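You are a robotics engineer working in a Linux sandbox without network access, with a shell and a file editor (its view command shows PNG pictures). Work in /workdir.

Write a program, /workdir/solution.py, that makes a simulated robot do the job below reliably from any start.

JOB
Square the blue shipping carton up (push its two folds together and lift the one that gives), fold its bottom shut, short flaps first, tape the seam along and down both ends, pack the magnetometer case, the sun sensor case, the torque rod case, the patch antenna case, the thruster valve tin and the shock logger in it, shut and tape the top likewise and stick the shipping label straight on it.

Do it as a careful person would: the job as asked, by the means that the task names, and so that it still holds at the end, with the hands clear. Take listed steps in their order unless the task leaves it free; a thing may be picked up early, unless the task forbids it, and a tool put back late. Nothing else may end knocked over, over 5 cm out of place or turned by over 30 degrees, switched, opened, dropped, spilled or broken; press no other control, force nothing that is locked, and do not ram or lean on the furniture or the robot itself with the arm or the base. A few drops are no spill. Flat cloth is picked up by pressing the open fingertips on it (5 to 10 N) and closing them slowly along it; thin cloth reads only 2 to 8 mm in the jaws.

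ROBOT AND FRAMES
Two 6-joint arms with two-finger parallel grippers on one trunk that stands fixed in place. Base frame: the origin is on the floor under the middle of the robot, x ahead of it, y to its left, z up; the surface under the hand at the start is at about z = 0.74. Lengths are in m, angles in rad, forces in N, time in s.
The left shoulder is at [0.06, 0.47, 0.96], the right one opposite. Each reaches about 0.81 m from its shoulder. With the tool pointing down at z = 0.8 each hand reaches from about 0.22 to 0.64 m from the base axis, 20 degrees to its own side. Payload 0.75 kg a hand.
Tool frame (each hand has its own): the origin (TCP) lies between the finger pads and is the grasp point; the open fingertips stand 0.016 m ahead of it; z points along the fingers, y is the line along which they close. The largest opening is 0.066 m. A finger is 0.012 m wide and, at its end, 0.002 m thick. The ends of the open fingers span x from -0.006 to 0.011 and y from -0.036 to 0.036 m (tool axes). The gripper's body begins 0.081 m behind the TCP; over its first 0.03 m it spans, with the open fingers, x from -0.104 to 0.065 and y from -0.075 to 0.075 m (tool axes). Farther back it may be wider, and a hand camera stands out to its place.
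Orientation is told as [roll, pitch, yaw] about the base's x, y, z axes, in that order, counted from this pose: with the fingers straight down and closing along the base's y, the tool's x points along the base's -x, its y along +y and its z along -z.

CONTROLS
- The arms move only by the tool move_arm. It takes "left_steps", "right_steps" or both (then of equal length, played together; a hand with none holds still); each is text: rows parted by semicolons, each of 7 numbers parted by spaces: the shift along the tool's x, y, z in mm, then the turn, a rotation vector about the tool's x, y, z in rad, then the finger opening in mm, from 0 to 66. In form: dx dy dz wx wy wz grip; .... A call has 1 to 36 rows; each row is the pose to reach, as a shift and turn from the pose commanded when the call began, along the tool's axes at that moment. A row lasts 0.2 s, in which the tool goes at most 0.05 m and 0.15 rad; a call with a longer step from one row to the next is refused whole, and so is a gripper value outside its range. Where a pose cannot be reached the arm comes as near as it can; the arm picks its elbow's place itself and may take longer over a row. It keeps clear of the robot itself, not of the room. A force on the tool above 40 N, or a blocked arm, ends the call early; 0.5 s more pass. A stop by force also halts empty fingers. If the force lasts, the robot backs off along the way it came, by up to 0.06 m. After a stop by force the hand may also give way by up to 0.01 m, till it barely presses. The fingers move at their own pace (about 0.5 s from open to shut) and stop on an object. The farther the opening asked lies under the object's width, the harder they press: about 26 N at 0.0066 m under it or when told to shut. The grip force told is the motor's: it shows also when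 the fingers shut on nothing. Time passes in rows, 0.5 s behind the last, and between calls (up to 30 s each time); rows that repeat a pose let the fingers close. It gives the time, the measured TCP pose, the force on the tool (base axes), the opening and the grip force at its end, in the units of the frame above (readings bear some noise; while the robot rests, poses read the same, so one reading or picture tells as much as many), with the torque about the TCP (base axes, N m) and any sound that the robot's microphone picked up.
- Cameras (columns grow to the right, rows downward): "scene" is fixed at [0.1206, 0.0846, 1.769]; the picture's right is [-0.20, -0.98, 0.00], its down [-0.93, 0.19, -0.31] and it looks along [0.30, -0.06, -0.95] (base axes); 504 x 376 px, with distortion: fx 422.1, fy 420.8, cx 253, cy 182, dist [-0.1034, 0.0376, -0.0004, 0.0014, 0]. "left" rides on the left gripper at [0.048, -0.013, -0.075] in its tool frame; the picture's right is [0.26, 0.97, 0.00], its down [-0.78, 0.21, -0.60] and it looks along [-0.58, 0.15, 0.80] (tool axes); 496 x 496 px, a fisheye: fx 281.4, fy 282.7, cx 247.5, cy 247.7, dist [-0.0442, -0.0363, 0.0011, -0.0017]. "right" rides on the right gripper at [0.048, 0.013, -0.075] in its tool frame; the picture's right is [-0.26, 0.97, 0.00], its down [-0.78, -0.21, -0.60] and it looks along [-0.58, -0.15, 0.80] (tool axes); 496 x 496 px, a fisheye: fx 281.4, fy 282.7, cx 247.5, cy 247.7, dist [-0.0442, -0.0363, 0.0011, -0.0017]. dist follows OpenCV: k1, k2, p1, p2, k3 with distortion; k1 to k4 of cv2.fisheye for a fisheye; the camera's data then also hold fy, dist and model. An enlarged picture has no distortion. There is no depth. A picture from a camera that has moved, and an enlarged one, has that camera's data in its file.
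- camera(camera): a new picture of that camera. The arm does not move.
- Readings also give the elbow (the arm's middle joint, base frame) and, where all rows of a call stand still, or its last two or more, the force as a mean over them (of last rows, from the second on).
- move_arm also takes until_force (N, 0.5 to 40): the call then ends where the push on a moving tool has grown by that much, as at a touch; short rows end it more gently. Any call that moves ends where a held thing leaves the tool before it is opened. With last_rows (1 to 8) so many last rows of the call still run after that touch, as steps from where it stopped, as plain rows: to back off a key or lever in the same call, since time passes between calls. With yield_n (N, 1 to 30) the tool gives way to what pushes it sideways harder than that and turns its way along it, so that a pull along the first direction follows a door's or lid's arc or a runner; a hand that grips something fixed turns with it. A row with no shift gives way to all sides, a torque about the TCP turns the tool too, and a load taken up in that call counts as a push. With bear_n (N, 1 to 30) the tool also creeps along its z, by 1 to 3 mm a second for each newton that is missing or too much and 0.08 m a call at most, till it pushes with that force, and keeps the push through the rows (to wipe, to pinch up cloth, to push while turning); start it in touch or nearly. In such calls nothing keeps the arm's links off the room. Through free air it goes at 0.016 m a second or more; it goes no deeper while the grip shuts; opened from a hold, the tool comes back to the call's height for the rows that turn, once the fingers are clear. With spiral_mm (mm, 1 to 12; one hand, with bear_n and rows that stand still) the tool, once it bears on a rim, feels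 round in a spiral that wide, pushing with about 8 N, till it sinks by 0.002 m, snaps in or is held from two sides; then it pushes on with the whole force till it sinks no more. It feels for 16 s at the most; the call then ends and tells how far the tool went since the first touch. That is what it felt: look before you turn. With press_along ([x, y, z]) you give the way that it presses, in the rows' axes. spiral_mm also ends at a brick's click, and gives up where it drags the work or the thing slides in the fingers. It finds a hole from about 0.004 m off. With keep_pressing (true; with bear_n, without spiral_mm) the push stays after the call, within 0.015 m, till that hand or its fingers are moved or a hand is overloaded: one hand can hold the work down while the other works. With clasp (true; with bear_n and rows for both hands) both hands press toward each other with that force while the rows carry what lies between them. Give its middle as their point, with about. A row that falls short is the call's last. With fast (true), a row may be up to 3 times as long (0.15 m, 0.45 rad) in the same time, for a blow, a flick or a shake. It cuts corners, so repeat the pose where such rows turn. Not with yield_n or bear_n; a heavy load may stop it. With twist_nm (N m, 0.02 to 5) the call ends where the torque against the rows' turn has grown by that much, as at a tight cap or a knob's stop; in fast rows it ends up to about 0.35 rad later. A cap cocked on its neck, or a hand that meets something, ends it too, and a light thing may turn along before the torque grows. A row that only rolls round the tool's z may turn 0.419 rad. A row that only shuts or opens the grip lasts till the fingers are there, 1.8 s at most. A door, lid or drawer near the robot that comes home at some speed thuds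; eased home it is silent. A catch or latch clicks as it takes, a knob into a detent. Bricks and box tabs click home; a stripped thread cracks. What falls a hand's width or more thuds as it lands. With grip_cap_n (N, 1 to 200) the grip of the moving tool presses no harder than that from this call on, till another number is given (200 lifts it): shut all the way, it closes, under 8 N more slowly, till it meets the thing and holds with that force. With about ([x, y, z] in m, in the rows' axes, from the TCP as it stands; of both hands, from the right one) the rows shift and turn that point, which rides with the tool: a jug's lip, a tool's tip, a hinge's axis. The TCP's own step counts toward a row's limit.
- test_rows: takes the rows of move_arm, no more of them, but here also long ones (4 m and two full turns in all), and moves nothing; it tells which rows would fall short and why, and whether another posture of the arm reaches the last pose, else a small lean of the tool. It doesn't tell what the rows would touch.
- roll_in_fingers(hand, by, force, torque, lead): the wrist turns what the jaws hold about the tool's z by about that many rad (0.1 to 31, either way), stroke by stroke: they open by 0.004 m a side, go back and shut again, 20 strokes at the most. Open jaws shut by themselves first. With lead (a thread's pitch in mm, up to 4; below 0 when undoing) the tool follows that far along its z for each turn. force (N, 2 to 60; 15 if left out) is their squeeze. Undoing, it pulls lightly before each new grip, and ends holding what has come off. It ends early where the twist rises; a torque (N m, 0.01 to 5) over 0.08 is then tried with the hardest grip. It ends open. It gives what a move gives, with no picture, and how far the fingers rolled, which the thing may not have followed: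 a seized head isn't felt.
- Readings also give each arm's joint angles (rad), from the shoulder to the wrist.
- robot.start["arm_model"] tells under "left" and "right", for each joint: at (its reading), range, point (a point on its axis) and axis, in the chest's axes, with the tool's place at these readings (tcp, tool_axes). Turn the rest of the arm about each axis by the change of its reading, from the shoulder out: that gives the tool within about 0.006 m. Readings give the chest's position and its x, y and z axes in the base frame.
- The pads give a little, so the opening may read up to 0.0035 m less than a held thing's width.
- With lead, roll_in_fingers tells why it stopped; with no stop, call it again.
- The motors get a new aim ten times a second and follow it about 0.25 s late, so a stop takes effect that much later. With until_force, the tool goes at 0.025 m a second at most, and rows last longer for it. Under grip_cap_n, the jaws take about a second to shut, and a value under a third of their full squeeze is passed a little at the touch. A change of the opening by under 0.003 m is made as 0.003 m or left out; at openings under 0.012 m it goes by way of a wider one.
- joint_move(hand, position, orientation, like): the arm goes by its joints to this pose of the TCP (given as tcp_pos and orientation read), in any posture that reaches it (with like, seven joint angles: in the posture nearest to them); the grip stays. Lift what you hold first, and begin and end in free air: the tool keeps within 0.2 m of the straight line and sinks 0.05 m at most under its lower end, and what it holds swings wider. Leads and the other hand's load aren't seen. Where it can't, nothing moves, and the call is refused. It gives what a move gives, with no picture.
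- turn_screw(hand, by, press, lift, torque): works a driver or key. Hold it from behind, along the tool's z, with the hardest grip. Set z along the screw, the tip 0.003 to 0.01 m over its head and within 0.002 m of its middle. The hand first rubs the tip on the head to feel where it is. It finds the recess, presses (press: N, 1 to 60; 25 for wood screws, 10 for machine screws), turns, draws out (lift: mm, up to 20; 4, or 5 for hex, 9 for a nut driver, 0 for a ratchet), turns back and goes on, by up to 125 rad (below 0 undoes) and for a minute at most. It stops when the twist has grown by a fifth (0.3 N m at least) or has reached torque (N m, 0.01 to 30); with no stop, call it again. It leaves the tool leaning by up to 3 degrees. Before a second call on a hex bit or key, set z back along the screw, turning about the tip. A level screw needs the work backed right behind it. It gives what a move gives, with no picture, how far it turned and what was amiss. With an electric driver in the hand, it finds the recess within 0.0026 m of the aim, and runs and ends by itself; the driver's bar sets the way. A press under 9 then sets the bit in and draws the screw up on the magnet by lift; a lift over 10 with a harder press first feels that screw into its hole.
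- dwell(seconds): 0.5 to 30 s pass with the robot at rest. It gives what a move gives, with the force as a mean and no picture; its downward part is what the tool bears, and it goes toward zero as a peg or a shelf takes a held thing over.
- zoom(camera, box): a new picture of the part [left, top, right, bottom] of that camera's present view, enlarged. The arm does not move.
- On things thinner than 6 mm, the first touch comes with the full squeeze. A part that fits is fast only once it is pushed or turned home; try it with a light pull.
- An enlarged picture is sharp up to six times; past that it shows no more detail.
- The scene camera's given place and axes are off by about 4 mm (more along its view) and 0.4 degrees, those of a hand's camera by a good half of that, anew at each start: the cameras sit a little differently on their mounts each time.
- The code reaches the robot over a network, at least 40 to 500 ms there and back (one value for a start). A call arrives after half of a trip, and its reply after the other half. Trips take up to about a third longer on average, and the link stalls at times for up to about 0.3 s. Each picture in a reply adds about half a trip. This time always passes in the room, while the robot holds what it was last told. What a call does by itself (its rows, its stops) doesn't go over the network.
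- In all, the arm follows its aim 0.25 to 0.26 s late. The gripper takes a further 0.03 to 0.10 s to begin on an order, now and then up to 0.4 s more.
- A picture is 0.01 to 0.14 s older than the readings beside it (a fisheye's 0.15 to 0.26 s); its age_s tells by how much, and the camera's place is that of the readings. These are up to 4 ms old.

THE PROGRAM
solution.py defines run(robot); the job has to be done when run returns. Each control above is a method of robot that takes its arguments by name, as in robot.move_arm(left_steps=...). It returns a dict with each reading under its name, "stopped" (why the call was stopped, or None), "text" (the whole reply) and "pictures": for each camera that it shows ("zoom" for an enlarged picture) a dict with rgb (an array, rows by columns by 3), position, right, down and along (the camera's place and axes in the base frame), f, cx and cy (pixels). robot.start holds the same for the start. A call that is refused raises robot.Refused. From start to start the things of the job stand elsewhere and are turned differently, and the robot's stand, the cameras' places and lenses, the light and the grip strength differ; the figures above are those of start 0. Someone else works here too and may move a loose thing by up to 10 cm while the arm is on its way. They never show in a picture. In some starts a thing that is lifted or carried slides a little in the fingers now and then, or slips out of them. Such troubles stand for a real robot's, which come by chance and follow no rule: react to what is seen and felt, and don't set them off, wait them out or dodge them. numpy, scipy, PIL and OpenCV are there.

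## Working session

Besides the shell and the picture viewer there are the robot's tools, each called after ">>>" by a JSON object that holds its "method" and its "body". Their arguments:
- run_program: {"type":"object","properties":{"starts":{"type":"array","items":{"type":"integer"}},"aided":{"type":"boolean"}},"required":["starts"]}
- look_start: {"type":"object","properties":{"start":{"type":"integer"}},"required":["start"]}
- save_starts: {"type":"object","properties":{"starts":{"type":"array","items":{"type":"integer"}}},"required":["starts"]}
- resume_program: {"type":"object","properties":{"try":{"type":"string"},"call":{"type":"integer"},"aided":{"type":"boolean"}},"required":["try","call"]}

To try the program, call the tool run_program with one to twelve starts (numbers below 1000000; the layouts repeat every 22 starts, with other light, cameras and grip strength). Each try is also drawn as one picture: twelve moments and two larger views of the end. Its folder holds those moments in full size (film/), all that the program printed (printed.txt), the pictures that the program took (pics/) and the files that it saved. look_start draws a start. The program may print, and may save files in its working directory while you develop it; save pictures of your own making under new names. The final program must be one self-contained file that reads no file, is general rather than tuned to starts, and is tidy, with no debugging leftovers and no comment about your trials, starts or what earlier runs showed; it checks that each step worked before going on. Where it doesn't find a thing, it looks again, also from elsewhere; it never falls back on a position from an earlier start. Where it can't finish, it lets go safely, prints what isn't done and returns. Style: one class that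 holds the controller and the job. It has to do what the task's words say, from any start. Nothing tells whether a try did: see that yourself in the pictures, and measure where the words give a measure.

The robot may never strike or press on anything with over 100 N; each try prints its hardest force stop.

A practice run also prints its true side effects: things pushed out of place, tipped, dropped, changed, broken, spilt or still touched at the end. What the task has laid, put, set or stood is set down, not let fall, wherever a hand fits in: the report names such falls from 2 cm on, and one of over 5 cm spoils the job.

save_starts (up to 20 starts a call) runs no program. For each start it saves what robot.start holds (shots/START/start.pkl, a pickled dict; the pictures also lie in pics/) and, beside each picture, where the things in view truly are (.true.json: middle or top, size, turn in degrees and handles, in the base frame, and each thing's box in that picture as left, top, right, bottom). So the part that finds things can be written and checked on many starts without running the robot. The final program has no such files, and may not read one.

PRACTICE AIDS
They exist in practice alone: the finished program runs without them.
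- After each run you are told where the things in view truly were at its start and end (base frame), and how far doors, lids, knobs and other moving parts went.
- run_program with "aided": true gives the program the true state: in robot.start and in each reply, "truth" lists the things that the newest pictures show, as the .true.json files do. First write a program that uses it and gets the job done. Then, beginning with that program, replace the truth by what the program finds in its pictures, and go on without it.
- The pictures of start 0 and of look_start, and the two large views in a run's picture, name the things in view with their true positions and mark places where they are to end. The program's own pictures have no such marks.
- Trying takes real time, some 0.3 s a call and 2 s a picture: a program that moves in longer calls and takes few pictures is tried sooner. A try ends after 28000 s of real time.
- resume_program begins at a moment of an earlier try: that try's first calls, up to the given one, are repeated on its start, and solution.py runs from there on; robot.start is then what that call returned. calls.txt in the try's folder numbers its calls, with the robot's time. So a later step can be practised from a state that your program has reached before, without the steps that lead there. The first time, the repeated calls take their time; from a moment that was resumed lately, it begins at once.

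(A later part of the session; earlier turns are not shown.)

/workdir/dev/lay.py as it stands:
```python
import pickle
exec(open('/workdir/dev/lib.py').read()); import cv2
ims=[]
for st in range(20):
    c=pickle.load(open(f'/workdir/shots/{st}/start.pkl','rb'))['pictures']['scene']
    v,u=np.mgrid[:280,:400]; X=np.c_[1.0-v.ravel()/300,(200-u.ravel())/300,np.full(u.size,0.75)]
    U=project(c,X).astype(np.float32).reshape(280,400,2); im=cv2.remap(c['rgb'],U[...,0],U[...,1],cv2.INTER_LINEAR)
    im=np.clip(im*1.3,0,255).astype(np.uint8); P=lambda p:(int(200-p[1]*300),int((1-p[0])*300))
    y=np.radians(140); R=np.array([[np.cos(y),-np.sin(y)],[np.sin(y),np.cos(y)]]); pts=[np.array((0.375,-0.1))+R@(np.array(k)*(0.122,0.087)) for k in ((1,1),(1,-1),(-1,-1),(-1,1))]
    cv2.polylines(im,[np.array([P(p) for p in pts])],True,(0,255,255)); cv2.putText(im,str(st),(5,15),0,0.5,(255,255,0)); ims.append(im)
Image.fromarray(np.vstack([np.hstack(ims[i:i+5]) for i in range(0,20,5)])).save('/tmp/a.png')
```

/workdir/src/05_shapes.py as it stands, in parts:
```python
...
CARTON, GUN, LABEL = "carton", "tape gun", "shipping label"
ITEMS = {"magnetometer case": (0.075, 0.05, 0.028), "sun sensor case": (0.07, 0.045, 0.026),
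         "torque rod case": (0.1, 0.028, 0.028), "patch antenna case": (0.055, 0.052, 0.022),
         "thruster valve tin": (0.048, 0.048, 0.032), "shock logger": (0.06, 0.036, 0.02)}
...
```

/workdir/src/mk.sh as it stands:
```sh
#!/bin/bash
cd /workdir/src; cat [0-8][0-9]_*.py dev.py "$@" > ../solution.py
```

```bash
cd /workdir/src; cat 30_motion.py 40_seeing.py
```

```text
class Packer:
    """The controller and the job."""

    def __init__(self, robot):
        self.robot = robot
        self.reading = robot.start
        self.state = np.zeros(sum(len(spread) for spread in SPREADS.values()))
        self.doubt = np.diag(np.concatenate(list(SPREADS.values())) ** 2)
        self.base, self.lower_flaps = {}, 0
        self.fixtures = {"platform": PLATFORM, "table": box((0.7, 0, TABLE - 0.1), (1.1, 2.4, 0.2))}
        self.held = {hand: [] for hand in HANDS}
        self.grip = {hand: OPEN for hand in HANDS}
        self.load = {hand: NO_LOAD for hand in HANDS}
        self.sent, self.joints, self.side = {}, {}, {}
        for hand in HANDS:
            self.restart_from_reading(hand)
        self.lenses = robot.start["pictures"]
        self.mounts = {hand: inverse(self.sent[hand]) @ camera_pose(self.lenses[hand]) for hand in HANDS}
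        self.random = np.random.default_rng(0)

    # ------------------------------------------------------------ moving

    def call(self, control, **arguments):
        reply = getattr(self.robot, control)(**arguments)
        if "left_tcp_pos" in reply:
            self.reading = reply
        return reply

    def read_pose(self, hand):
        R = Rotation.from_euler("xyz", self.reading[hand + "_orientation"]).as_matrix() @ FINGERS_DOWN
        return backed(pose(self.reading[hand + "_tcp_pos"], R), -TIP)

    def read_joints(self, hand):
        q = np.delete(self.reading[hand + "_joint angles"], 2) * JOINT_SIGN[hand]
        exact = solve(hand, self.read_pose(hand), q)
        return q if exact is None else exact

    def restart_from_reading(self, hand):
        self.sent[hand], self.joints[hand], self.side[hand] = self.read_pose(hand), self.read_joints(hand), np.zeros(6)

    def offsets(self, hand):
        return self.state[PART["zero", hand]] + self.state[PART["play", hand]]

    def at(self, hand):
        """Where the hand truly is."""
        return forward(hand, self.read_joints(hand) + self.offsets(hand))

    def aim(self, hand):
        """Where the hand was last told to be."""
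        return forward(hand, self.joints[hand] + self.offsets(hand))

    def lag(self, hand):
        """How far something holds the fingertips off their aim."""
        return self.at(hand)[:3, 3] - self.aim(hand)[:3, 3]

    def gap(self, hand):
        return self.reading[hand + "_finger_gap"]

    def send(self, rows, **options):
        """Play rows of (joint angles, opening) for one hand or both. Tells whether they ran to their end."""
        aims = {}
        for hand in rows:
            aims[hand] = [(self.sent[hand], self.grip[hand])]
            for q, opening in rows[hand]:
                self.side[hand] = np.clip(self.side[hand] + (q - self.joints[hand]) / 0.0015, -1, 1)
                self.joints[hand], self.grip[hand] = q, opening
                aims[hand].append((forward(hand, q + drag(hand, q, self.side[hand], self.load[hand])), opening))
        fine = {hand: [] for hand in rows}
        for i in range(len(aims[hand]) - 1):
            steps = [apart(backed(a[i][0], TIP), backed(a[i + 1][0], TIP)) for a in aims.values()]
            parts = 1 + int((np.array(steps) / (0.048, 0.145)).max())
            for hand, a in aims.items():
                fine[hand] += [(blend(a[i][0], a[i + 1][0], (k + 1) / parts), a[i + 1][1]) for k in range(parts)]
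        for first in range(0, len(fine[hand]), 36):
            text = {}
            for hand in rows:
                origin, lines = inverse(backed(self.sent[hand], TIP)), []
                for T, opening in fine[hand][first:first + 36]:
                    step = origin @ backed(T, TIP)
                    numbers = [*step[:3, 3] * 1000, *rotvec(step[:3, :3]), min(opening, OPEN) * 1000]
                    lines.append(" ".join(f"{n:.5f}" for n in numbers))
                    self.sent[hand] = T
                text[hand + "_steps"] = "; ".join(lines)
            if self.call("move_arm", **text, **options)["stopped"]:
                for hand in rows:
                    self.restart_from_reading(hand)
                return False
        return True

    def move(self, paths, speed=0.15, rest=0, **options):
        """Lead one hand or both through key poses, each a pose or a pair of pose and opening."""
        keys = {}
        for hand, path in paths.items():
            keys[hand] = [(self.aim(hand), self.grip[hand])]
            for key in path if isinstance(path, list) else [path]:
                keys[hand].append(key if isinstance(key, tuple) else (key, keys[hand][-1][1]))
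        rows = {hand: [(self.joints[hand], None)] for hand in paths}
        for i in range(len(keys[hand]) - 1):
            steps = [apart(k[i][0], k[i + 1][0]) for k in keys.values()]
            parts = 1 + int((np.array(steps) / (0.2 * speed, min(0.125, 1.2 * speed))).max())
            for hand, k in keys.items():
                for part in range(parts):
                    T = blend(k[i][0], k[i + 1][0], (part + 1) / parts)
                    q = solve(hand, T, rows[hand][-1][0] + self.offsets(hand))
                    if q is None:
                        raise Failed(f"the {hand} hand can't reach {np.round(T[:3, 3], 2)}")
                    rows[hand].append((q - self.offsets(hand), k[i + 1][1]))
        return self.send({hand: r[1:] + r[-1:] * rest for hand, r in rows.items()}, **options)

    def set_grip(self, openings, **options):
        return self.send({hand: [(self.joints[hand], g)] * 3 for hand, g in openings.items()}, **options)


    # ------------------------------------------------------------ finding a way

    def surroundings(self, *but):
        """The boxes of all that is known to stand about, save the things named."""
        return np.vstack([boxes for name, boxes in self.fixtures.items() if name not in but]
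                         + [self.boxes(name) for name in self.base if name not in but])

    def posture(self, hand):
        return self.joints[hand] + self.offsets(hand)

    def room(self, hand, *but, opening=None):
        """A function that tells how far the arm, at some joint angles, keeps from all but the things or the arm named."""
        boxes, other = self.surroundings(*but), OTHER[hand]
        other = arm_balls(other, PARK[other] if other in but else self.posture(other), self.grip[other], *self.held[other])

        def gap(q):
            balls = arm_balls(hand, q, self.grip[hand] if opening is None else opening, *self.held[hand])
            return min(clearance(balls, boxes), (cdist(balls[:, :3], other[:, :3]) - balls[:, 3:] - other[:, 3]).min())
        return gap

    def way(self, hand, goal, opening):
        """The shortest clear way to some joint angles that is found among postures round its two ends."""
        start, gap = self.posture(hand), self.room(hand, opening=opening)
        ends = [(forward(hand, q), q, gap(q)) for q in (start, goal)]

        def clear(q):
            T = forward(hand, q)
            needed = min(0.035, *[own - 0.004 + 0.2 * np.dot(apart(T, end), (1, 0.1)) for end, _, own in ends])
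            return joint_room(q) > 0.03 and gap(q) > needed

        def stops():
            for end, q, _ in ends:
                for by in (0.06, 0.12, 0.2):
                    for T in (backed(end, by), shifted(end, UP * by), shifted(backed(end, by), UP * by)):
                        yield solve(hand, T, q)
            for _ in range(60):
                q = start + (goal - start) * self.random.random()
                q[:3] += (PARK[hand] - q)[:3] * self.random.random(3) ** 2
                yield q + self.random.normal(0, 0.2, 6)

        nodes, checked, more = [start, goal], {}, stops()
        while True:
            cost = cdist(np.multiply(nodes, SWING), np.multiply(nodes, SWING)) + 0.05
            for pair, good in checked.items():
                cost[pair] *= good
            before, route = dijkstra(cost, indices=0, return_predecessors=True)[1], [1]
            while route[0] > 0:
                route.insert(0, before[route[0]])
            if route[0] < 0:
                fresh = [q for q in more if q is not None and clear(q)]
                if not fresh:
                    return None
                nodes += fresh
                continue
            for pair in zip(route, route[1:]):
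                if pair not in checked:
                    checked[pair] = all(map(clear, np.linspace(*[nodes[i] for i in pair], 3 + int(cost[pair] / 0.02))))
                if not checked[pair]:
                    break
            else:
                return [nodes[i] for i in route]

    def travel(self, hand, goal, opening=None, near=None, speed=0.2):
        """Take the hand through free air to a pose or to joint angles."""
        q = goal if np.ndim(goal) == 1 else solve(hand, goal, near)
        opening = self.grip[hand] if opening is None else opening
        way = q is not None and self.way(hand, q, opening)
        if not way:
            raise Failed(f"there is no clear way for the {hand} hand")
        self.forget(("play", hand))
        rows = []
        for a, b in zip(way, way[1:]):
            poses = [forward(hand, q) for q in np.linspace(a, b, 9)]
            parts = 1 + int(8 * (np.array(list(map(apart, poses, poses[1:]))) / (0.2 * speed, 0.65 * speed)).max())
            rows += [(q - self.offsets(hand), opening) for q in np.linspace(a, b, parts + 1)[1:]]
        if not self.send({hand: rows}):
            raise Failed(f"the {hand} hand was stopped on its way")

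    def park(self, *hands):
        for hand in hands:
            if np.abs(self.joints[hand] - PARK[hand]).max() > 0.2:
                self.travel(hand, PARK[hand])

    def easiest(self, what, choices, paths, *but, opening=None):
        """Of several choices the one whose paths, given for each hand, are easiest; the earlier of equal ones.

        Gives that choice and, for each hand, the joint angles to begin with.
        """
        gaps = {hand: self.room(hand, *HANDS, *but, opening=opening) for hand in HANDS}
        best = 0, None, None
        for choice in choices:
            tried = {hand: rehearse(hand, poses, gaps[hand]) for hand, poses in paths(choice).items()}
            ease = min(ease for ease, _ in tried.values())
            if ease > best[0] * 1.05:
                best = ease, choice, {hand: q for hand, (_, q) in tried.items()}
            if ease > 0.9:
                break
        if not best[0]:
            raise Failed(f"there is no room to {what}")
        return best[1:]

    # ------------------------------------------------------------ seeing

    def forget(self, key, spread=None, value=0):
        """Begin anew with one part of the estimate."""
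        part = PART[key]
        self.state[part] = value
        self.doubt[part], self.doubt[:, part] = 0, 0
        self.doubt[part, part] = np.diag(np.square(SPREADS[key] if spread is None else spread))

    def expect(self, name, T, shift=0.03, turn=0.3):
        """Take a thing to lie at about this pose, unsure only of its place and its turn on the level."""
        self.base[name] = T
        self.forget(name, vec(shift, shift, 5 * EXACT, EXACT, EXACT, turn))

    def where(self, name, state=None):
        change, T = (self.state if state is None else state)[PART[name]], self.base[name]
        return shifted(turned(T, change[3:], T[:3, 3]), change[:3])

    def boxes(self, name, state=None, seen=False):
        """A thing's boxes, or those of them whose outline is looked for."""
        T = self.where(name, state)
        if name != CARTON:
            return placed(T, LID if name == TIN and seen else SHAPES[name])
        shear, *upper = (self.state if state is None else state)[PART[FOLDS]]
        boxes = placed(T, carton_boxes(shear, upper, self.lower_flaps))
        boxes[:, 0, 2] += TABLE - corners(boxes)[..., 2].min() + T[2, 3] - self.base[name][2, 3]
        return boxes

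    def true_camera(self, view, state):
        """The pose that the camera of a view truly had, and how the estimate shifts and turns that."""
        camera, T, frame = view["camera"], view["told"], view["told"][:3, :3]
        effect = np.zeros((6, len(state)))
        if camera != SCENE:
            q = view["joints"] + state[PART["zero", camera]] + state[PART["play", camera]]
            hand, points, axes = chain(camera, q)
            T = hand @ inverse(forward(camera, view["joints"])) @ T
            frame = T[:3, :3]
            effect[:, PART["zero", camera]] = effect[:, PART["play", camera]] = np.c_[np.cross(axes, T[:3, 3] - points), axes].T
        effect[:, PART["mount", camera]] = np.kron(np.eye(2), frame)
        mount = state[PART["mount", camera]]
        return T @ pose(mount[:3], rot(mount[3:])), effect

    def view(self, camera, points=None, margin=0.03):
        """An enlarged picture that takes in these points, or all there is to see."""
        lens = self.lenses[camera]
        size = np.array(lens["rgb"].shape[1::-1])
        low, high = np.zeros(2), size - 1.0
        if camera != SCENE:
            self.call("dwell", seconds=0.5)
        if points is not None:
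            T = camera_pose(lens) if camera == SCENE else self.at(camera) @ self.mounts[camera]
            p = apply(inverse(T), np.reshape(points, (-1, 3)))
            pixels = lens_pixels(lens, (p[:, None] + CORNERS * (margin, margin, 0)).reshape(-1, 3))
            middle, half = (pixels.min(0) + pixels.max(0)) / 2, np.maximum(np.ptp(pixels, axis=0) / 2, size / 14)
            low, high = np.clip(middle - half, 0, size - 41), np.clip(middle + half, 40, size - 1)
        picture = self.call("zoom", camera=camera, box=[int(v) for v in (*low, *high)])["pictures"]["zoom"]
        view = dict(camera=camera, rgb=picture["rgb"], told=camera_pose(picture), f=picture["f"],
                    centre=vec(picture["cx"], picture["cy"]), joints=camera in HANDS and self.read_joints(camera))
        view["pose"] = self.true_camera(view, self.state)[0]
        body = {hand: arm_balls(hand, self.read_joints(hand) + self.offsets(hand), self.gap(hand), *self.held[hand])
                for hand in HANDS}
        if camera != SCENE:
            body[camera] = body[camera][:2 * len(FINGER)]
        balls = np.vstack(list(body.values()))
        cubes = np.concatenate([balls[:, None, :3], view["pose"][:3, :3].T * balls[:, 3, None, None]], axis=1)
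        view["hidden"] = silhouette(view, cubes)
        return view

    def fit(self, name, view, reach):
        """Lay a thing's outline on a view. Gives the share of it that fits, the estimate and that one's doubt."""
        free = np.r_[PART[name], PART[FOLDS]] if name == CARTON else np.r_[PART[name]]
        view, state, like = dict(view), self.state.copy(), likeness(name, view["rgb"])
        known = np.linalg.inv(self.doubt)
        for reach in np.geomspace(max(reach, 0.004), 0.003, 3 + int(reach ** 0.5 * 25)):
            view["pose"], effect = self.true_camera(view, state)
            boxes = self.boxes(name, state, True)
            edge, share, normals = rim(view, boxes)
            if len(edge) < 12:
                return 0, self.state, self.doubt
            points = rim_points(boxes, edge, share)
            local = apply(inverse(view["pose"]), points)
            pixel = local[:, 2] / view["f"]
            miss, in_sight = find_edges(view, like, project(view, points), normals, np.maximum(reach / pixel, 3))
            found, miss = np.isfinite(miss), np.nan_to_num(miss) * pixel
            across = np.c_[normals, -(normals * local[:, :2]).sum(1) / local[:, 2]] @ view["pose"][:3, :3].T
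            slope = -np.c_[across, np.cross(points - view["pose"][:3, 3], across)] @ effect
            for i in free[np.diag(self.doubt)[free] > 2 * EXACT ** 2]:
                nudged = self.boxes(name, state + 1e-5 * (np.arange(len(state)) == i), True)
                slope[:, i] = ((rim_points(nudged, edge, share) - points) * across).sum(1) / 1e-5
            noise, step = np.hypot(0.0015, pixel) + (reach - 0.003) / 2, np.zeros(len(state))
            for _ in range(4):
                weight = found / noise ** 2 / (1 + ((miss - slope @ step) / np.maximum(reach / 3, pixel)) ** 2)
                sureness = known + slope.T * weight @ slope
                step = np.linalg.solve(sureness, slope.T @ (weight * miss) + known @ (self.state - state))
            state += step
        fits = found & (np.abs(miss - slope @ step) < 0.0012 + pixel)
        return fits.sum() / max(in_sight.sum(), 0.35 * len(edge)), state, np.linalg.inv(sureness)

    def see(self, name, camera=SCENE, reach=0.03, enough=0.55):
        """Look at a thing that is about where it is taken to be. Tells whether it was seen there."""
        view = self.view(camera, corners(self.boxes(name)), reach + 0.01)
        share, state, doubt = self.fit(name, view, reach)
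        if share >= enough:
            self.state, self.doubt = state, doubt
        return share >= enough

    def gaze(self, hand, point, distance, lean, roll):
        """Joint angles at which the hand's camera has a point ahead of the fingers; lean is outward and sideways."""
        out = unit((point - SHOULDER[hand]) * (1, 1, 0))
        along = unit(out * math.tan(lean[0]) + np.cross(UP, out) * math.tan(lean[1]) - UP)
        T = facing(point - along * distance, along, x=-rot(UP * roll) @ out)
        return solve(hand, T @ pose((-0.03, 0, 0)))

    def look_from_above(self, hand, point, distance, lean=(0.2, 0), roll=0.0):
        """Bring the hand's camera over a point, leaning outward as far as the reach needs. Tells whether it could."""
        gap = self.room(hand)
        for further, more in itertools.product((0, 0.06, 0.12), (0, 0.2, 0.4, 0.6)):
            q = self.gaze(hand, point, distance + further, (lean[0] + more, lean[1]), roll)
            if q is not None and gap(q) > 0.04:
                self.travel(hand, q)
                return True
        return False

    def scan(self, camera, area, side=0.55):
        """Views of an area of the table, given by two corners, tile by tile."""
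        counts = np.ceil(np.ptp(area, axis=0) / side).astype(int)
        size = np.ptp(area, axis=0) / counts
        tiles = [area[0] + size * index + np.outer((0, 1), size) for index in np.ndindex(*counts)]
        return [(self.view(camera, corners(box((*tile.mean(0), TABLE + 0.04), (*size, 0.08))), 0.05), tile)
                for tile in tiles]

    def seek(self, name, scan):
        """Try the places in a scan that look most like a thing. Tells whether it is at one of them."""
        T, before = self.where(name), (self.state.copy(), self.doubt.copy(), self.base[name])
        turns = np.radians({CARTON: np.arange(-48, 49, 3), GUN: np.arange(0, 360, 4), LABEL: np.arange(-60, 61, 5),
                            TIN: [0]}.get(name, np.arange(0, 180, 10)))
        places = [place for view, tile in scan for place in
                  likely_places(view, likeness(name, view["rgb"]), self.boxes(name, seen=True), T[:3, 3], tile, turns)]
        for _, x, y, turn in sorted(places, reverse=True)[:4]:
            self.expect(name, pose((x, y, self.base[name][2, 3]), rot(UP * turn) @ T[:3, :3]), 0.015, 0.15)
            if self.see(name, scan[0][0]["camera"], 0.012 if name in (CARTON, GUN) else 0.008):
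                return True
        self.state, self.doubt, self.base[name] = before
        return False

    def find(self, name, area, scan=None):
        """Search an area for a thing: with the scene camera, with the arms out of its way, and from the hands."""
        if self.seek(name, scan or self.scan(SCENE, area)):
            return
        free = [hand for hand in HANDS if not self.held[hand]]
        self.park(*free)
        if self.seek(name, self.scan(SCENE, area, 0.35)) or self.seek(name, self.scan(SCENE, WORKTOP)):
            return
        for point in level_grid(np.add(area[0], 0.1), area[1], 0.2, TABLE).reshape(-1, 3):
            for hand in sorted(free, key=lambda hand: math.dist(SHOULDER[hand], point))[:1]:
                self.park(*[other for other in free if other != hand])
                if self.look_from_above(hand, point, 0.3) and self.seek(name, self.scan(hand, around(point, 0.12))):
                    return
        raise Failed(f"the {name} is nowhere to be seen")

    def check_place(self, name):
        """Make sure of where a thing is, which someone may have moved. Tells whether it is where it was."""
        T = self.where(name)
        self.loosen(name, 0.005, 0.05)
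        if not self.see(name, SCENE, 0.012):
            self.find(name, around(T[:3, 3], 0.15))
        return not self.has_moved(name, T)

    def loosen(self, name, shift=0.03, turn=0.3):
        """Allow that a thing has shifted and turned on the level."""
        self.expect(name, pose((*self.where(name)[:2, 3], self.base[name][2, 3]), self.where(name)[:3, :3]), shift, turn)

    def survey(self):
        """Find all that the job needs, and what stands round it."""
        self.park(*sorted(HANDS, key=lambda hand: abs(self.at(hand)[1, 3]), reverse=True))
        whole = self.view(SCENE, corners(box((0.5, 0, TABLE), (0.75, 1, 0))))
        self.forget(FOLDS, [0.003] + [EXACT] * 4, (rad(2), 0, 0, 0, 0))
        self.expect(CARTON, facing((0.4, 0, TABLE), (-1, 0, 0), x=(0, 1, 0)))
        middle = np.array(((0.25, -0.35), (0.65, 0.2)))
        self.find(CARTON, middle, [(whole, middle)])
        for names, area in ((ITEMS, ((0.22, -0.25), (0.74, 0.6))), ((GUN, LABEL), ((0.32, -0.68), (0.82, -0.2)))):
            scan = self.scan(SCENE, area)
            for name in names:
                self.expect(name, pose((*np.mean(area, 0), TABLE + HEIGHTS[name])))
                self.find(name, area, scan)
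        self.fixtures["feeder"] = placed(self.where(LABEL), FEEDER)
        self.edge = table_edge(whole)
        foot = board_foot(whole, self.surroundings("table", "platform"))
        self.fixtures["board"] = placed(foot @ pose(R=rot((0, rad(20), 0))), box((0.05, 0, 0.2), (0.1, 0.52, 0.4)))

    def calibrate(self):
        """Learn where the joints' zero points truly are from each hand's views of the flat carton."""
        for hand, side in ((LEFT, 1), (RIGHT, -1)):
            seen = 0
            for along, distance, lean, roll in ((0.05, 0.26, (0.3, 0), 0.9), (0.12, 0.17, (0.1, 0.5), -0.3),
                                                (0, 0.18, (0.7, 0), 0), (0.08, 0.2, (0.2, -0.5), 1.3)):
                point = apply(self.where(CARTON), (along * side, 0, 0))
                if self.look_from_above(hand, point, distance, (lean[0], lean[1] * side), roll * side):
                    seen += self.see(CARTON, hand, 0.035) or not self.check_place(CARTON) and self.see(CARTON, hand, 0.035)
            self.park(hand)
            if not seen:
                raise Failed(f"the {hand} hand's camera doesn't show the carton")

    def approach(self, name, plan):
        """Bring hands near a thing, as plan() gives their joint angles and openings, and look whether it is still there."""
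        for _ in range(4):
            goals = plan()
            for hand, (q, opening) in goals.items():
                self.travel(hand, q, opening)
            before = self.where(name)
            self.loosen(name, 0.004, 0.03)
            seen = [self.see(name, hand, 0.01) for hand in goals]
            if (any(seen) or self.see(name, SCENE, 0.01)) and not self.has_moved(name, before):
                return
            self.park(*goals)
            self.check_place(name)
        raise Failed(f"the {name} isn't where it was seen")

    def has_moved(self, name, before):
        return np.dot(apart(before, self.where(name)), (1, 0.05 * (name != TIN))) > 0.014
```

```bash
cd /workdir/src; cat 50_square.py dev.py dry.py y.py /tmp/lay.py ../dev/off.py ../dev/last.sh
```

```text
    # ------------------------------------------------------------ squaring up

    def shear(self):
        return self.state[PART[FOLDS]][0]

    def lying(self):
        """Of the carton on its side: the middle of the wall on the table, and the way along it to the left."""
        T = self.where(CARTON)
        return vec(*(T[:2, 3] + T[:2, 0] * WIDTH / 2 * math.cos(self.shear())), TABLE), T[:3, 0]

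    def see_lying(self, foot, u, shears, cameras):
        """Measure how far the carton, on its side with its lower wall about at foot, has opened."""
        for camera in cameras:
            view, fits = self.view(camera, foot + UP * 0.08 - u * 0.04, 0.26), []
            for shear in np.radians(shears):
                self.expect(CARTON, facing(foot - u * WIDTH / 2 * math.cos(shear), np.cross(UP, u), x=u), 0.02, 0.1)
                self.forget(FOLDS, [0.15] + [0.02] * 4, (shear, 0, 0, 0, 0))
                fits.append((*self.fit(CARTON, view, 0.03), self.base[CARTON]))
                if fits[-1][0] > 0.85:
                    break
            share, *estimate = max(fits, key=lambda fit: fit[0])
            if share > 0.55:
                self.state, self.doubt, self.base[CARTON] = estimate
                return
        self.park(*HANDS)
        self.forget(FOLDS, [0.15] + [0.02] * 4, (rad(shears[0]), 0, 0, 0, 0))
        self.find(CARTON, around(foot, 0.2))

    def square_up(self):
        """Push the two folds together and lift the right one; then bend the carton past square, so that it stays."""
        for squeeze in (0.014, 0.018, 0.022, 0.024):
            if self.shear() < rad(35):
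                self.lift_fold(squeeze)
            if self.shear() > rad(35):
                self.overbend()
            if self.shear() > rad(83):
                return
        raise Failed("the carton doesn't stay square")

    def prop(self, along, tilt, shift=0.0, height=-0.005):
        """The left fingers against the left fold, a point along it, pushed to the right by shift."""
        foot, u = self.lying()
        return pointing(foot + u * (LENGTH / 2 + CARD - shift) + np.cross(UP, u) * along + UP * height, -u, tilt, y=u)

    def corner(self, angle, radius, along=0.0, shift=0.0):
        """A point on the arc that the right fold describes as it rises."""
        foot, u = self.lying()
        return (foot - u * (LENGTH / 2 + shift) + UP * CARD + np.cross(UP, u) * along
                + radius * (UP * math.sin(rad(angle)) - u * math.cos(rad(angle))))

    def lift_fold(self, squeeze):
        start, way = math.degrees(self.shear()), {}

        def left(choice):
            along, tilt = choice
            return [self.prop(along, tilt, -0.01, 0.05), self.prop(along, tilt, -0.01), self.prop(along, tilt, squeeze)]

        def right(choice):
            (along, tilt), u = choice, self.lying()[1]
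            outside, inside = [pointing(self.corner(start, WIDTH + CARD + by, along) - UP * 0.011, u, tilt, y=u)
                               for by in (0.01, -squeeze)]
            return [shifted(outside, UP * 0.05), outside, inside]

        def plan():
            choices = list(itertools.product((0, 0.02, -0.02, 0.035, -0.035), (25, 18, 32, 10)))
            goals = {}
            for hand, path in ((LEFT, left), (RIGHT, right)):
                way[hand], q = self.easiest("reach the folds", choices, lambda c: {hand: path(c)}, CARTON, "table", opening=0)
                goals[hand] = q[hand], 0
            return goals

        self.approach(CARTON, plan)
        (foot, u), (along, tilt), (beside, lean) = self.lying(), way[RIGHT], way[LEFT]
        drift = np.clip(foot[1], 0, 0.09)
        self.move({LEFT: left(way[LEFT])[:2], RIGHT: right(way[RIGHT])[:2]}, 0.06)
        self.move({LEFT: left(way[LEFT])[2], RIGHT: right(way[RIGHT])[2]}, 0.03)
        paths = {LEFT: [], RIGHT: []}
        for angle in np.arange(start + 8, 104, 5):
            shift, press = np.interp(angle, (45, 92), (0, drift)), np.interp(angle, (25, 90), (squeeze, 0.006))
            paths[LEFT].append(self.prop(beside, np.interp(angle, (45, 95), (lean, 52)), shift + press))
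            paths[RIGHT].append(backed(pointing(self.corner(angle, WIDTH + CARD - press, along, shift), u,
                                                np.interp(angle, (20, 45, 104), (tilt, 10, -8)), y=u), -0.008))
        self.move(paths, 0.06)
        self.move({RIGHT: [pointing(self.corner(angle, 0.18, along, drift), u, 0, y=u) for angle in range(92, 35, -8)]
                   + [pointing(self.corner(45, 0.24, along, drift), u, 15, y=u)]}, 0.08)
        self.travel(RIGHT, self.gaze(RIGHT, foot - u * (0.1 + drift) + UP * 0.12, 0.16, (0.6, 0), 0.6))
        self.see_lying(foot - u * drift, u, (55, 40, 20, 2), (RIGHT, SCENE))

    def overbend(self):
        foot, u = self.lying()
        start = math.degrees(self.shear())

        def astride(angle, radius, back=0.0):
            T = pointing(self.corner(angle, radius), u, np.clip(90 - angle / 2, 22, 55), y=u)
            return backed(T, back - 0.025 * math.cos(rad(angle / 2))), 0.05 * math.sin(rad(angle / 2))

        if math.dist(self.at(LEFT)[:3, 3], foot + u * LENGTH / 2) > 0.06:
            self.travel(LEFT, self.prop(0, 52, -0.02, 0.03), 0)
            self.move({LEFT: [self.prop(0, 52, -0.01), self.prop(0, 52, 0.004)]}, 0.04)
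        self.travel(RIGHT, astride(start, 0.172, 0.05)[0], 0.05)
        self.move({RIGHT: [(astride(start, 0.172)[0], 0.045)] + [astride(a, 0.165) for a in np.arange(start + 4, 98, 4)]
                   + [astride(100, 0.156)]}, 0.06)
        away = self.aim(LEFT)
        self.move({LEFT: [shifted(away, u * 0.02 + UP * 0.03), shifted(away, u * 0.12 + UP * 0.1)]})
        self.park(LEFT)
        self.move({RIGHT: [astride(angle, 0.158) for angle in range(103, 136, 4)]}, 0.06, rest=3)
        self.move({RIGHT: [astride(angle, 0.17) for angle in range(135, 90, -4)] + [astride(angle, 0.18) for angle in (88, 84, 80)]
                   + [astride(80, 0.18, 0.05)]}, 0.06)
        self.park(RIGHT)
        self.see_lying(foot, u, (86, 70, 50), (SCENE,))


import pickle, time
from PIL import Image
np.set_printoptions(precision=3, suppress=True, linewidth=200)
import builtins, os
def print(*a, **k):
    if os.getcwd() == '/tmp/dry': return builtins.print(*a, **k)
    with open('log.txt', 'a') as f: builtins.print(*a, **k, file=f)
NAMES = {'blue shipping carton': CARTON, 'red tape gun': GUN}
class Dev(Packer):
    def __init__(s, robot):
        s.n = 0; s.truth = {}; s.views = []; s.note(robot.start); super().__init__(robot)
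    def note(s, r):
        for t in r.get('truth', []) or []: s.truth[NAMES.get(t['name'], t['name'].replace('blue shipping carton ', ''))] = t
    def call(s, control, **k):
        s.n += 1; r = super().call(control, **k); s.note(r)
        if 'heard' in r.get('text', '') and 'rip' not in r['text']: print('   ', s.n, r['text'][r['text'].index('heard'):][:80].strip())
        if r.get('stopped'): s.show('STOP ' + str(r['stopped'])[:100])
        return r
    def show(s, tag=''):
        o = f"[{s.n}] t={s.reading['time']:.0f} {tag}"
        for h in HANDS:
            o += f" | {h[0]} {s.at(h)[:3,3]} e{np.round(s.lag(h)*1000).astype(int)} F{np.round(s.reading[h+'_force']).astype(int)} g{s.gap(h)*1000:.1f}"
        print(o)
    def save(s, name):
        pickle.dump({k: v for k, v in s.__dict__.items() if k not in ('robot', 'reading', 'views')}, open(name + '.pkl', 'wb')); print('checkpoint', name, 'call', s.n)
    def restore(s, path): s.__dict__.update(pickle.load(open(path, 'rb')))
    def view(s, camera, points=None, margin=0.03):
        v = super().view(camera, points, margin); v['n'] = s.n; s.views.append(v); return v
    def drawn(s, name, view, state):
        v = dict(view, pose=s.true_camera(view, state)[0]); im = v['rgb'].copy(); im[v['hidden'] > 0] += np.uint8([25, 0, 0]) * (im[v['hidden'] > 0] < 200)
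        b = s.boxes(name, state, True); e, sh, _ = rim(v, b)
        for u in project(v, rim_points(b, e, sh)): cv2.circle(im, tuple(np.round(u * 8).astype(int).tolist()), 8, (0, 255, 0), -1, shift=3)
        return im
    def fit(s, name, view, reach):
        r = super().fit(name, view, reach); T = s.where(name, r[1])
        if getattr(s, 'quiet', 0): return r
        Image.fromarray(s.drawn(name, view, r[1])).save(f"f{view['n']:04d}_{name.split()[0]}.png")
        print(f"  [{view['n']}] fit {name.split()[0]} {view['camera']} {r[0]:.2f} {T[:3,3]} {math.degrees(azimuth(T[:3,0])):.1f}", np.round(np.degrees(r[1][PART[FOLDS]])) if name == CARTON else '', np.round(np.degrees(r[1][PART['zero', view['camera']]] + r[1][PART['play', view['camera']]]), 1) if view['camera'] in HANDS else '')
        return r
    def shot(s, name, cam=SCENE, p=None, r=0.22):
        v = s.view(cam, p, r)
        if name: Image.fromarray(v['rgb']).save(name + '.png')
        return v
    def told(s, tag=''):
        c = s.truth.get(CARTON); g = s.truth.get(GUN)
        print(tag, 'truth', c and (c['centre'], c['yaw'], c['tilt']), ' '.join(''.join(w[0] for w in k.split()) + f"={v['now']:.0f}" for k, v in s.truth.items() if 'now' in v), 'gun', g and (g['centre'], g['yaw'], g['tilt']))
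    def rep(s, name=None, p=(0.38, -0.02, 0.9), r=0.22): s.show(); s.shot(name, SCENE, p, r); s.told(name or '')
    def move(s, paths, speed=0.15, rest=0, **o):
        r = super().move(paths, speed, rest, **o); s.show('mv'); return r
    def easiest(s, what, *a, **k):
        r = super().easiest(what, *a, **k); print('  easiest', what, r[0], {h: np.round(q, 1) for h, q in r[1].items()}); return r
import traceback, re, glob, json
def stages(robot, *steps, load=None):
    s = Dev(robot)
    if load:
        st = re.search(r'start(\d+)', os.environ.get('DRY', '') or os.getcwd()); st = st and st.group(1)
        for f in sorted(glob.glob(f'/workdir/runs/*/{load}.pkl'))[::-1]:
            d = pickle.load(open(f, 'rb'))
            if os.environ.get('DRY') and f'start{st}/' in f or not os.environ.get('DRY') and np.allclose(d['last'][1:], np.r_[robot.start['left_tcp_pos'], robot.start['right_tcp_pos']], atol=0.002) and abs(d['last'][0] - robot.start['time']) < 31: s.restore(f); print('from', f); break
        else: raise SystemExit('no checkpoint')
    try:
        for step in steps:
            print('==', getattr(step, '__name__', step))
            if isinstance(step, str) and step[0] == '>': s.last = np.r_[s.reading['time'], s.reading['left_tcp_pos'], s.reading['right_tcp_pos']]; s.save(step[1:])
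            elif isinstance(step, str): getattr(s, step)(); s.told()
            else: step(s); s.told()
    except Exception: print(traceback.format_exc()[-900:])
    s.show('end'); return s
#!/usr/bin/env python3
# dry run of solution.py on an ideal robot that always sees what it expects: checks reach, clearance and row sizes
import sys, pickle, json, os, numpy as np
st=int(sys.argv[1]); os.environ['DRY']=f'start{st}'; exec(open('/workdir/solution.py').read())
S0=pickle.load(open(f'/workdir/shots/{st}/start.pkl','rb')); TR={t['name']:t for t in json.load(open(f'/workdir/shots/{st}/pics/000_scene.true.json'))['things']}
class R:
    class Refused(Exception): pass
    def __init__(s): s.start=dict(S0); s.t=0
    def rep(s):
        r={k:v for k,v in s.start.items() if k!='pictures'}; r.update(stopped=None,time=s.t,text=''); p=s.p
        for h in HANDS:
            T=backed(forward(h,p.joints[h]),TIP); r[h+'_tcp_pos']=list(T[:3,3]); r[h+'_orientation']=list(Rotation.from_matrix(T[:3,:3]@FINGERS_DOWN).as_euler('xyz')); r[h+'_joint angles']=list(np.insert(p.joints[h]*JOINT_SIGN[h],2,0)); r[h+'_finger_gap']=p.grip[h]
        return r
    def move_arm(s,**k): s.t+=0.2*max(len(v.split(';')) for n,v in k.items() if 'steps' in n)+0.7; return s.rep()
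    def dwell(s,seconds): s.t+=seconds; return s.rep()
    def zoom(s,camera,box):
        p=dict(s.start['pictures'][camera])
        if camera in HANDS: T=forward(camera,s.p.joints[camera])@s.p.mounts[camera]; p.update(position=T[:3,3],right=T[:3,0],down=T[:3,1],along=T[:3,2])
        return dict(s.rep(),pictures={'zoom':p})
_init=Dev.__init__
def init(s,robot): _init(s,robot); robot.p=s
Dev.__init__=init; Dev.fit=lambda s,n,v,r:(1,s.state.copy(),s.doubt.copy()); Dev.told=lambda s,t='':None
_send=Packer.send
def send(s,rows,**o):
    for h in rows:
        d=np.abs(np.diff([s.joints[h]]+[q for q,_ in rows[h]],axis=0)).max()
        if d>0.45: print('JUMP',h,d)
    return _send(s,rows,**o)
Packer.send=send
def survey(s):
    L=pickle.load(open('/workdir/dev/layouts.pkl','rb'))[st]; s.park(RIGHT,LEFT); x,y,a=L[CARTON]; u=-heading(rad(a)); s.forget(FOLDS,[.003]*5,(rad(2),0,0,0,0)); s.expect(CARTON,facing(vec(x,y,TABLE)-u*0.085,np.cross(UP,u),x=u))
    for n in (*ITEMS,GUN,LABEL): x,y,a=L[n]; s.expect(n,upright((x,y,TABLE+HEIGHTS[n]),rad(a+90*(n==LABEL))))
    s.fixtures['feeder']=placed(s.where(LABEL),FEEDER); s.edge=L['edge']; s.fixtures['board']=placed(upright((*L['foot'][:2],TABLE),L['foot'][2])@pose(R=rot((0,rad(20),0))),box((0.05,0,0.2),(0.1,0.52,0.4)))
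Dev.survey=survey; Dev.calibrate=lambda s:None
if len(sys.argv)<3: Dev.show=lambda s,t='':None
if os.path.exists('/workdir/src/dry_more.py'): exec(open('/workdir/src/dry_more.py').read())
os.makedirs('/tmp/dry',exist_ok=True); os.chdir('/tmp/dry'); r=R(); run(r); print('dry end',st,r.t)
def errs(s):
    for n in (*ITEMS, GUN, LABEL):
        if n in s.truth: print('   err', n[:8], np.round((s.where(n)[:2, 3] - s.truth[n]['centre'][:2]) * 1000), end='')
    print(' edge', s.edge)
def run(robot): stages(robot, 'survey', 'calibrate', errs, '>cal', 'square_up', '>sq')
# layouts for dry runs, from the start pictures
exec(open('/workdir/dev/off.py').read())
import json,glob
src=open('/workdir/dev/lib.py').read(); ns={}; exec(src,ns); out={}; ims=[]
for st in range(20):
    c=pickle.load(open(f'/workdir/shots/{st}/start.pkl','rb'))['pictures']['scene']; T={}
    for f in glob.glob(f'/workdir/shots/{st}/pics/*.true.json'):
        for t in json.load(open(f))['things']: T[NAMES.get(t['name'],t['name'])]=t
    K=np.array([[c['f'],0,c['cx']],[0,c['fy'],c['cy']],[0,0,1]]); K2=K.copy(); K2[1,1]=c['f']; rgb=cv2.undistort(c['rgb'],K,np.array(c['dist']),None,K2)
    v=dict(rgb=rgb,pose=camera_pose(c),f=c['f'],centre=vec(c['cx'],c['cy']),hidden=np.zeros(rgb.shape[:2],np.uint8)); L={n:(*T[n]['centre'][:2],T[n]['yaw']) for n in T if n in (CARTON,LABEL,*ITEMS)}
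    if st==3: L[CARTON]=(0.41,-0.06,-90)
    m=vec(0,0,0.769); like=likeness(GUN,rgb)*(np.ptp(rgb,axis=2)>25); P=likely_places(v,like,placed(pose(m),SHAPES[GUN]),m,np.array(((0.36,-0.6),(0.58,-0.28))),np.radians(np.arange(-20,50,2))); L[GUN]=(*P[0][1:3],math.degrees(P[0][3]))
    if st==17: L[GUN]=(0.452,-0.488,33)
    if st==2: L[GUN]=(0.442,-0.338,5)
    L['edge']=table_edge(v); B=np.vstack([placed(upright((x,y,0.76),rad(a)),SHAPES[n]) for n,(x,y,a) in ((n,L[n]) for n in (*ITEMS,GUN))]); F=board_foot(v,B); L['foot']=(*F[:2,3],azimuth(F[:3,0])); out[st]=L
    print(st,np.array(L[GUN]),round(L['edge'],3),np.array(L['foot']))
pickle.dump(out,open('/workdir/dev/layouts.pkl','wb'))
# offline helpers: exec this, then s = loaded(path)
import runpy,pickle,sys,os
os.makedirs('/tmp/dry',exist_ok=True); os.chdir('/tmp/dry')
import glob as _g
exec(''.join(open(f).read() for f in sorted(_g.glob('/workdir/src/[0-8][0-9]_*.py')))+open('/workdir/src/dev.py').read())
def loaded(path):
    s=Dev.__new__(Dev); s.views=[]; s.restore('/workdir/runs/'+path); return s
def sheet(ims,cols,scale=1,path='/tmp/a.png'):
    H=max(i.shape[0] for i in ims); W=max(i.shape[1] for i in ims); ims=[cv2.copyMakeBorder(i,0,H-i.shape[0],0,W-i.shape[1],0) for i in ims]; ims+=[ims[0]*0]*(-len(ims)%cols)
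    m=np.vstack([np.hstack(ims[i:i+cols]) for i in range(0,len(ims),cols)]); Image.fromarray(cv2.resize(m,None,fx=scale,fy=scale,interpolation=cv2.INTER_AREA)).save(path)
def wire(v,boxes,k=1):
    im=cv2.resize(v['rgb'],None,fx=k,fy=k,interpolation=cv2.INTER_CUBIC)
    for a,b in (project(v,corners(boxes)[:,EDGES].reshape(-1,2,3))+0.5)*k-0.5: cv2.line(im,tuple(np.round(a*4).astype(int).tolist()),tuple(np.round(b*4).astype(int).tolist()),(0,255,0),1,shift=2)
    return im
def ortho(v,T,z,sx,sy,res):
    X,Y=np.meshgrid(np.arange(-sx,sx,res),np.arange(sy,-sy,-res)); P=apply(T,np.stack([X,Y,0*X],2)); P[...,2]=z; im=sample(v['rgb'],project(v,P))
    for x in np.arange(-0.3,0.3,0.02):
        for y in np.arange(-0.3,0.3,0.02): cv2.circle(im,(int(round((x+sx)/res)),int(round((sy-y)/res))),3 if abs(x)+abs(y)<1e-6 else 1,(0,255,0),-1)
    return im
#!/bin/bash
# montage of the named pictures of the newest run
cd /workdir; rm -f /tmp/a.png; date; d=$(ls -d runs/* | tail -1); echo $d; dev/mont.py ${1:-3} ${2:-1} $(ls $d/*.png | grep -v film.png)
```

```bash
cd /workdir/src; python3 - <<'E'
s=open('/tmp/lay.py').read()
s=s.replace("L[GUN]=(*P[0][1:3],math.degrees(P[0][3]))","L[GUN]=(*P[0][1:3],math.degrees(P[0][3])) if P else (0.45,-0.45,10)")
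s=s.replace("out[st]=L","out[st]=L\n    if st in (3,4,5,7,10,11,14) or not 0.63<L['foot'][0]<0.85: L['foot']=(max(0.71,max(L[n][0] for n in ITEMS)+0.05),0,0)\n    L['foot']={9:(0.71,-0.07,0),13:(0.714,-0.192,0),17:(0.684,-0.078,-0.035)}.get(st,L['foot'])")
open('/workdir/dev/lay2.py','w').write(s)
E
python3 ../dev/lay2.py; ./mk.sh y.py; for i in 0 1 2; do ./dry.py $i | tail -8; done
```

```text
0 [ 0.42  -0.412 26.   ] 0.202 [0.658 0.032 0.087]
1 [ 0.436 -0.491 20.   ] 0.192 [ 0.652 -0.078 -0.035]
2 [ 0.442 -0.338  5.   ] 0.244 [ 0.654 -0.02   0.   ]
3 [ 0.497 -0.414  4.   ] 0.304 [0.71 0.   0.  ]
4 [ 0.48  -0.357 -8.   ] 0.252 [0.71 0.   0.  ]
5 [  0.467  -0.431 -14.   ] 0.254 [0.71 0.   0.  ]
6 [ 0.461 -0.392 20.   ] 0.248 [0.69  0.068 0.   ]
7 [ 0.445 -0.349 26.   ] 0.244 [0.71 0.   0.  ]
8 [ 0.396 -0.458 22.   ] 0.196 [0.71  0.016 0.   ]
9 [ 0.439 -0.474 12.   ] 0.246 [ 0.71 -0.07  0.  ]
10 [ 0.453 -0.491 12.   ] 0.25 [0.71 0.   0.  ]
11 [ 0.488 -0.341  0.   ] 0.182 [0.71 0.   0.  ]
12 [ 0.445 -0.368  2.   ] 0.25 [0.718 0.01  0.   ]
13 [ 0.453 -0.581  4.   ] 0.258 [ 0.714 -0.192  0.   ]
14 [ 0.434 -0.305 -4.   ] 0.248 [0.71 0.   0.  ]
15 [ 0.431 -0.392 -2.   ] 0.246 [ 0.716  0.024 -0.052]
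16 [ 0.442 -0.595  6.   ] 0.26 [ 0.716 -0.116  0.105]
17 [ 0.452 -0.488 33.   ] 0.258 [ 0.684 -0.078 -0.035]
18 [ 0.499 -0.431 20.   ] 0.248 [ 0.774 -0.034  0.105]
19 [ 0.439 -0.379  2.   ] 0.25 [0.71 0.   0.  ]
== >cal
checkpoint cal call 2
== square_up
  easiest reach the folds (0.035, 18) {'left': array([-0.7,  0.5,  1.8, -0.4,  0.7, -0.3])}
  easiest reach the folds (0.02, 25) {'right': array([ 0.2,  0.2,  2.4,  0.8,  0.6, -0.4])}
== >sq
checkpoint sq call 24
dry end 0 68.80000000000001
== >cal
checkpoint cal call 2
== square_up
  easiest reach the folds (0, 25) {'left': array([-0.8,  0.6,  1.6, -0.5,  0.6, -0.4])}
  easiest reach the folds (0.02, 10) {'right': array([ 0.2,  0.3,  2.1,  0.3,  0.7, -0.1])}
== >sq
checkpoint sq call 24
dry end 1 68.2
== >cal
checkpoint cal call 2
== square_up
  easiest reach the folds (0, 25) {'left': array([-0.4,  0.6,  1.7, -0.6,  0.9,  0.2])}
  easiest reach the folds (0, 25) {'right': array([0.5, 0.3, 2.3, 0.8, 0.4, 0. ])}
== >sq
checkpoint sq call 23
dry end 2 66.1
```

```bash
cd /workdir/src; nproc; for i in $(seq 3 19); do (./dry.py $i 2>&1| grep -v "^==\|checkpoint" | tail -4 | cut -c1-150 | tr '\n' ' '; echo) & done; wait
```

```text
2
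  File "<string>", line 708, in easiest Failed: there is no room to reach the folds  dry end 14 9.8 
  File "<string>", line 678, in travel Failed: there is no clear way for the right hand  dry end 7 41.5 
 edge 0.2540000000000001   easiest reach the folds (0, 18) {'left': array([-0.7,  0.4,  2. , -0.4,  0.6, -0.4])}   easiest reach the folds (0, 25) {'right': array([ 0.3,  0.3,  2.2,  0.8,  0.6, -0.3])} dry end 5 66.30000000000001 
 edge 0.2480000000000001   easiest reach the folds (0.02, 18) {'left': array([-0.7,  0.5,  1.8, -0.4,  0.7, -0.4])}   easiest reach the folds (0, 25) {'right': array([ 0.2,  0.3,  2.2,  0.7,  0.7, -0.4])} dry end 18 68.39999999999999 
 edge 0.30400000000000016   easiest reach the folds (0, 25) {'left': array([-0.7,  0.6,  1.6, -0.5,  0.7, -0.4])}   easiest reach the folds (0, 18) {'right': array([ 0.1,  0.3,  2.1,  0.5,  0.7, -0.3])} dry end 3 68.6 
 edge 0.18200000000000005   easiest reach the folds (0, 25) {'left': array([-0.6,  0.4,  2. , -0.7,  0.6, -0.1])}   easiest reach the folds (0, 18) {'right': array([ 0.4,  0.3,  2.2,  0.5,  0.6, -0. ])} dry end 11 66.7 
 edge 0.2520000000000001   easiest reach the folds (0, 18) {'left': array([-0.8,  0.4,  2.1, -0.3,  0.5, -0.7])}   easiest reach the folds (0, 10) {'right': array([ 0.4,  0.4,  1.9,  0.2,  0.8, -0. ])} dry end 4 69.6 
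 edge 0.2500000000000001   easiest reach the folds (0, 25) {'left': array([-0.9,  0.5,  1.8, -0.5,  0.5, -0.6])}   easiest reach the folds (0, 18) {'right': array([ 0.1,  0.3,  2.2,  0.5,  0.7, -0.4])} dry end 10 69.0 
 edge 0.2500000000000001   easiest reach the folds (0, 25) {'left': array([-0.5,  0.5,  1.9, -0.6,  0.7, -0. ])}   easiest reach the folds (0, 10) {'right': array([0.5, 0.4, 1.9, 0.2, 0.8, 0.3])} dry end 19 66.1 
 edge 0.2460000000000001   easiest reach the folds (-0.035, 10) {'left': array([-0.6,  0.6,  1.5, -0.2,  0.9, -0.5])}   easiest reach the folds (0, 10) {'right': array([0.4, 0.4, 2. , 0.2, 0.7, 0.3])} dry end 15 68.8 
 edge 0.2480000000000001   easiest reach the folds (-0.02, 10) {'left': array([-0.6,  0.5,  1.7, -0.2,  0.8, -0.5])}   easiest reach the folds (0, 10) {'right': array([0.4, 0.5, 1.7, 0.2, 0.8, 0.2])} dry end 6 69.59999999999998 
 edge 0.2600000000000001   easiest reach the folds (0, 25) {'left': array([-0.8,  0.7,  1.5, -0.4,  0.6, -0.6])}   easiest reach the folds (0, 25) {'right': array([-0. ,  0.5,  1.8,  0.5,  1. , -0.5])} dry end 16 69.6 
 edge 0.2580000000000001   easiest reach the folds (0.02, 25) {'left': array([-0.9,  0.8,  1.3, -0.4,  0.8, -0.6])}   easiest reach the folds (0, 10) {'right': array([-0. ,  0.3,  2.1,  0.3,  0.8, -0.2])} dry end 13 69.0 
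 edge 0.2500000000000001   easiest reach the folds (0, 25) {'left': array([-0.5,  0.5,  1.9, -0.6,  0.7, -0. ])}   easiest reach the folds (0, 10) {'right': array([0.5, 0.4, 1.9, 0.2, 0.8, 0.3])} dry end 12 67.09999999999998 
 edge 0.19600000000000006   easiest reach the folds (0.035, 10) {'left': array([-0.9,  0.6,  1.6, -0.2,  0.8, -0.8])}   easiest reach the folds (0.035, 10) {'right': array([0.3, 0.2, 2.2, 0.3, 0.6, 0. ])} dry end 8 69.39999999999999 
 edge 0.2580000000000001   easiest reach the folds (0, 25) {'left': array([-0.7,  0.7,  1.4, -0.4,  0.7, -0.6])}   easiest reach the folds (0.02, 10) {'right': array([ 0.1,  0.7,  1.4,  0.2,  1.1, -0.2])} dry end 17 70.4 
  File "<string>", line 602, in move Failed: the right hand can't reach [ 0.39 -0.32  0.84]  dry end 9 28.0 
```

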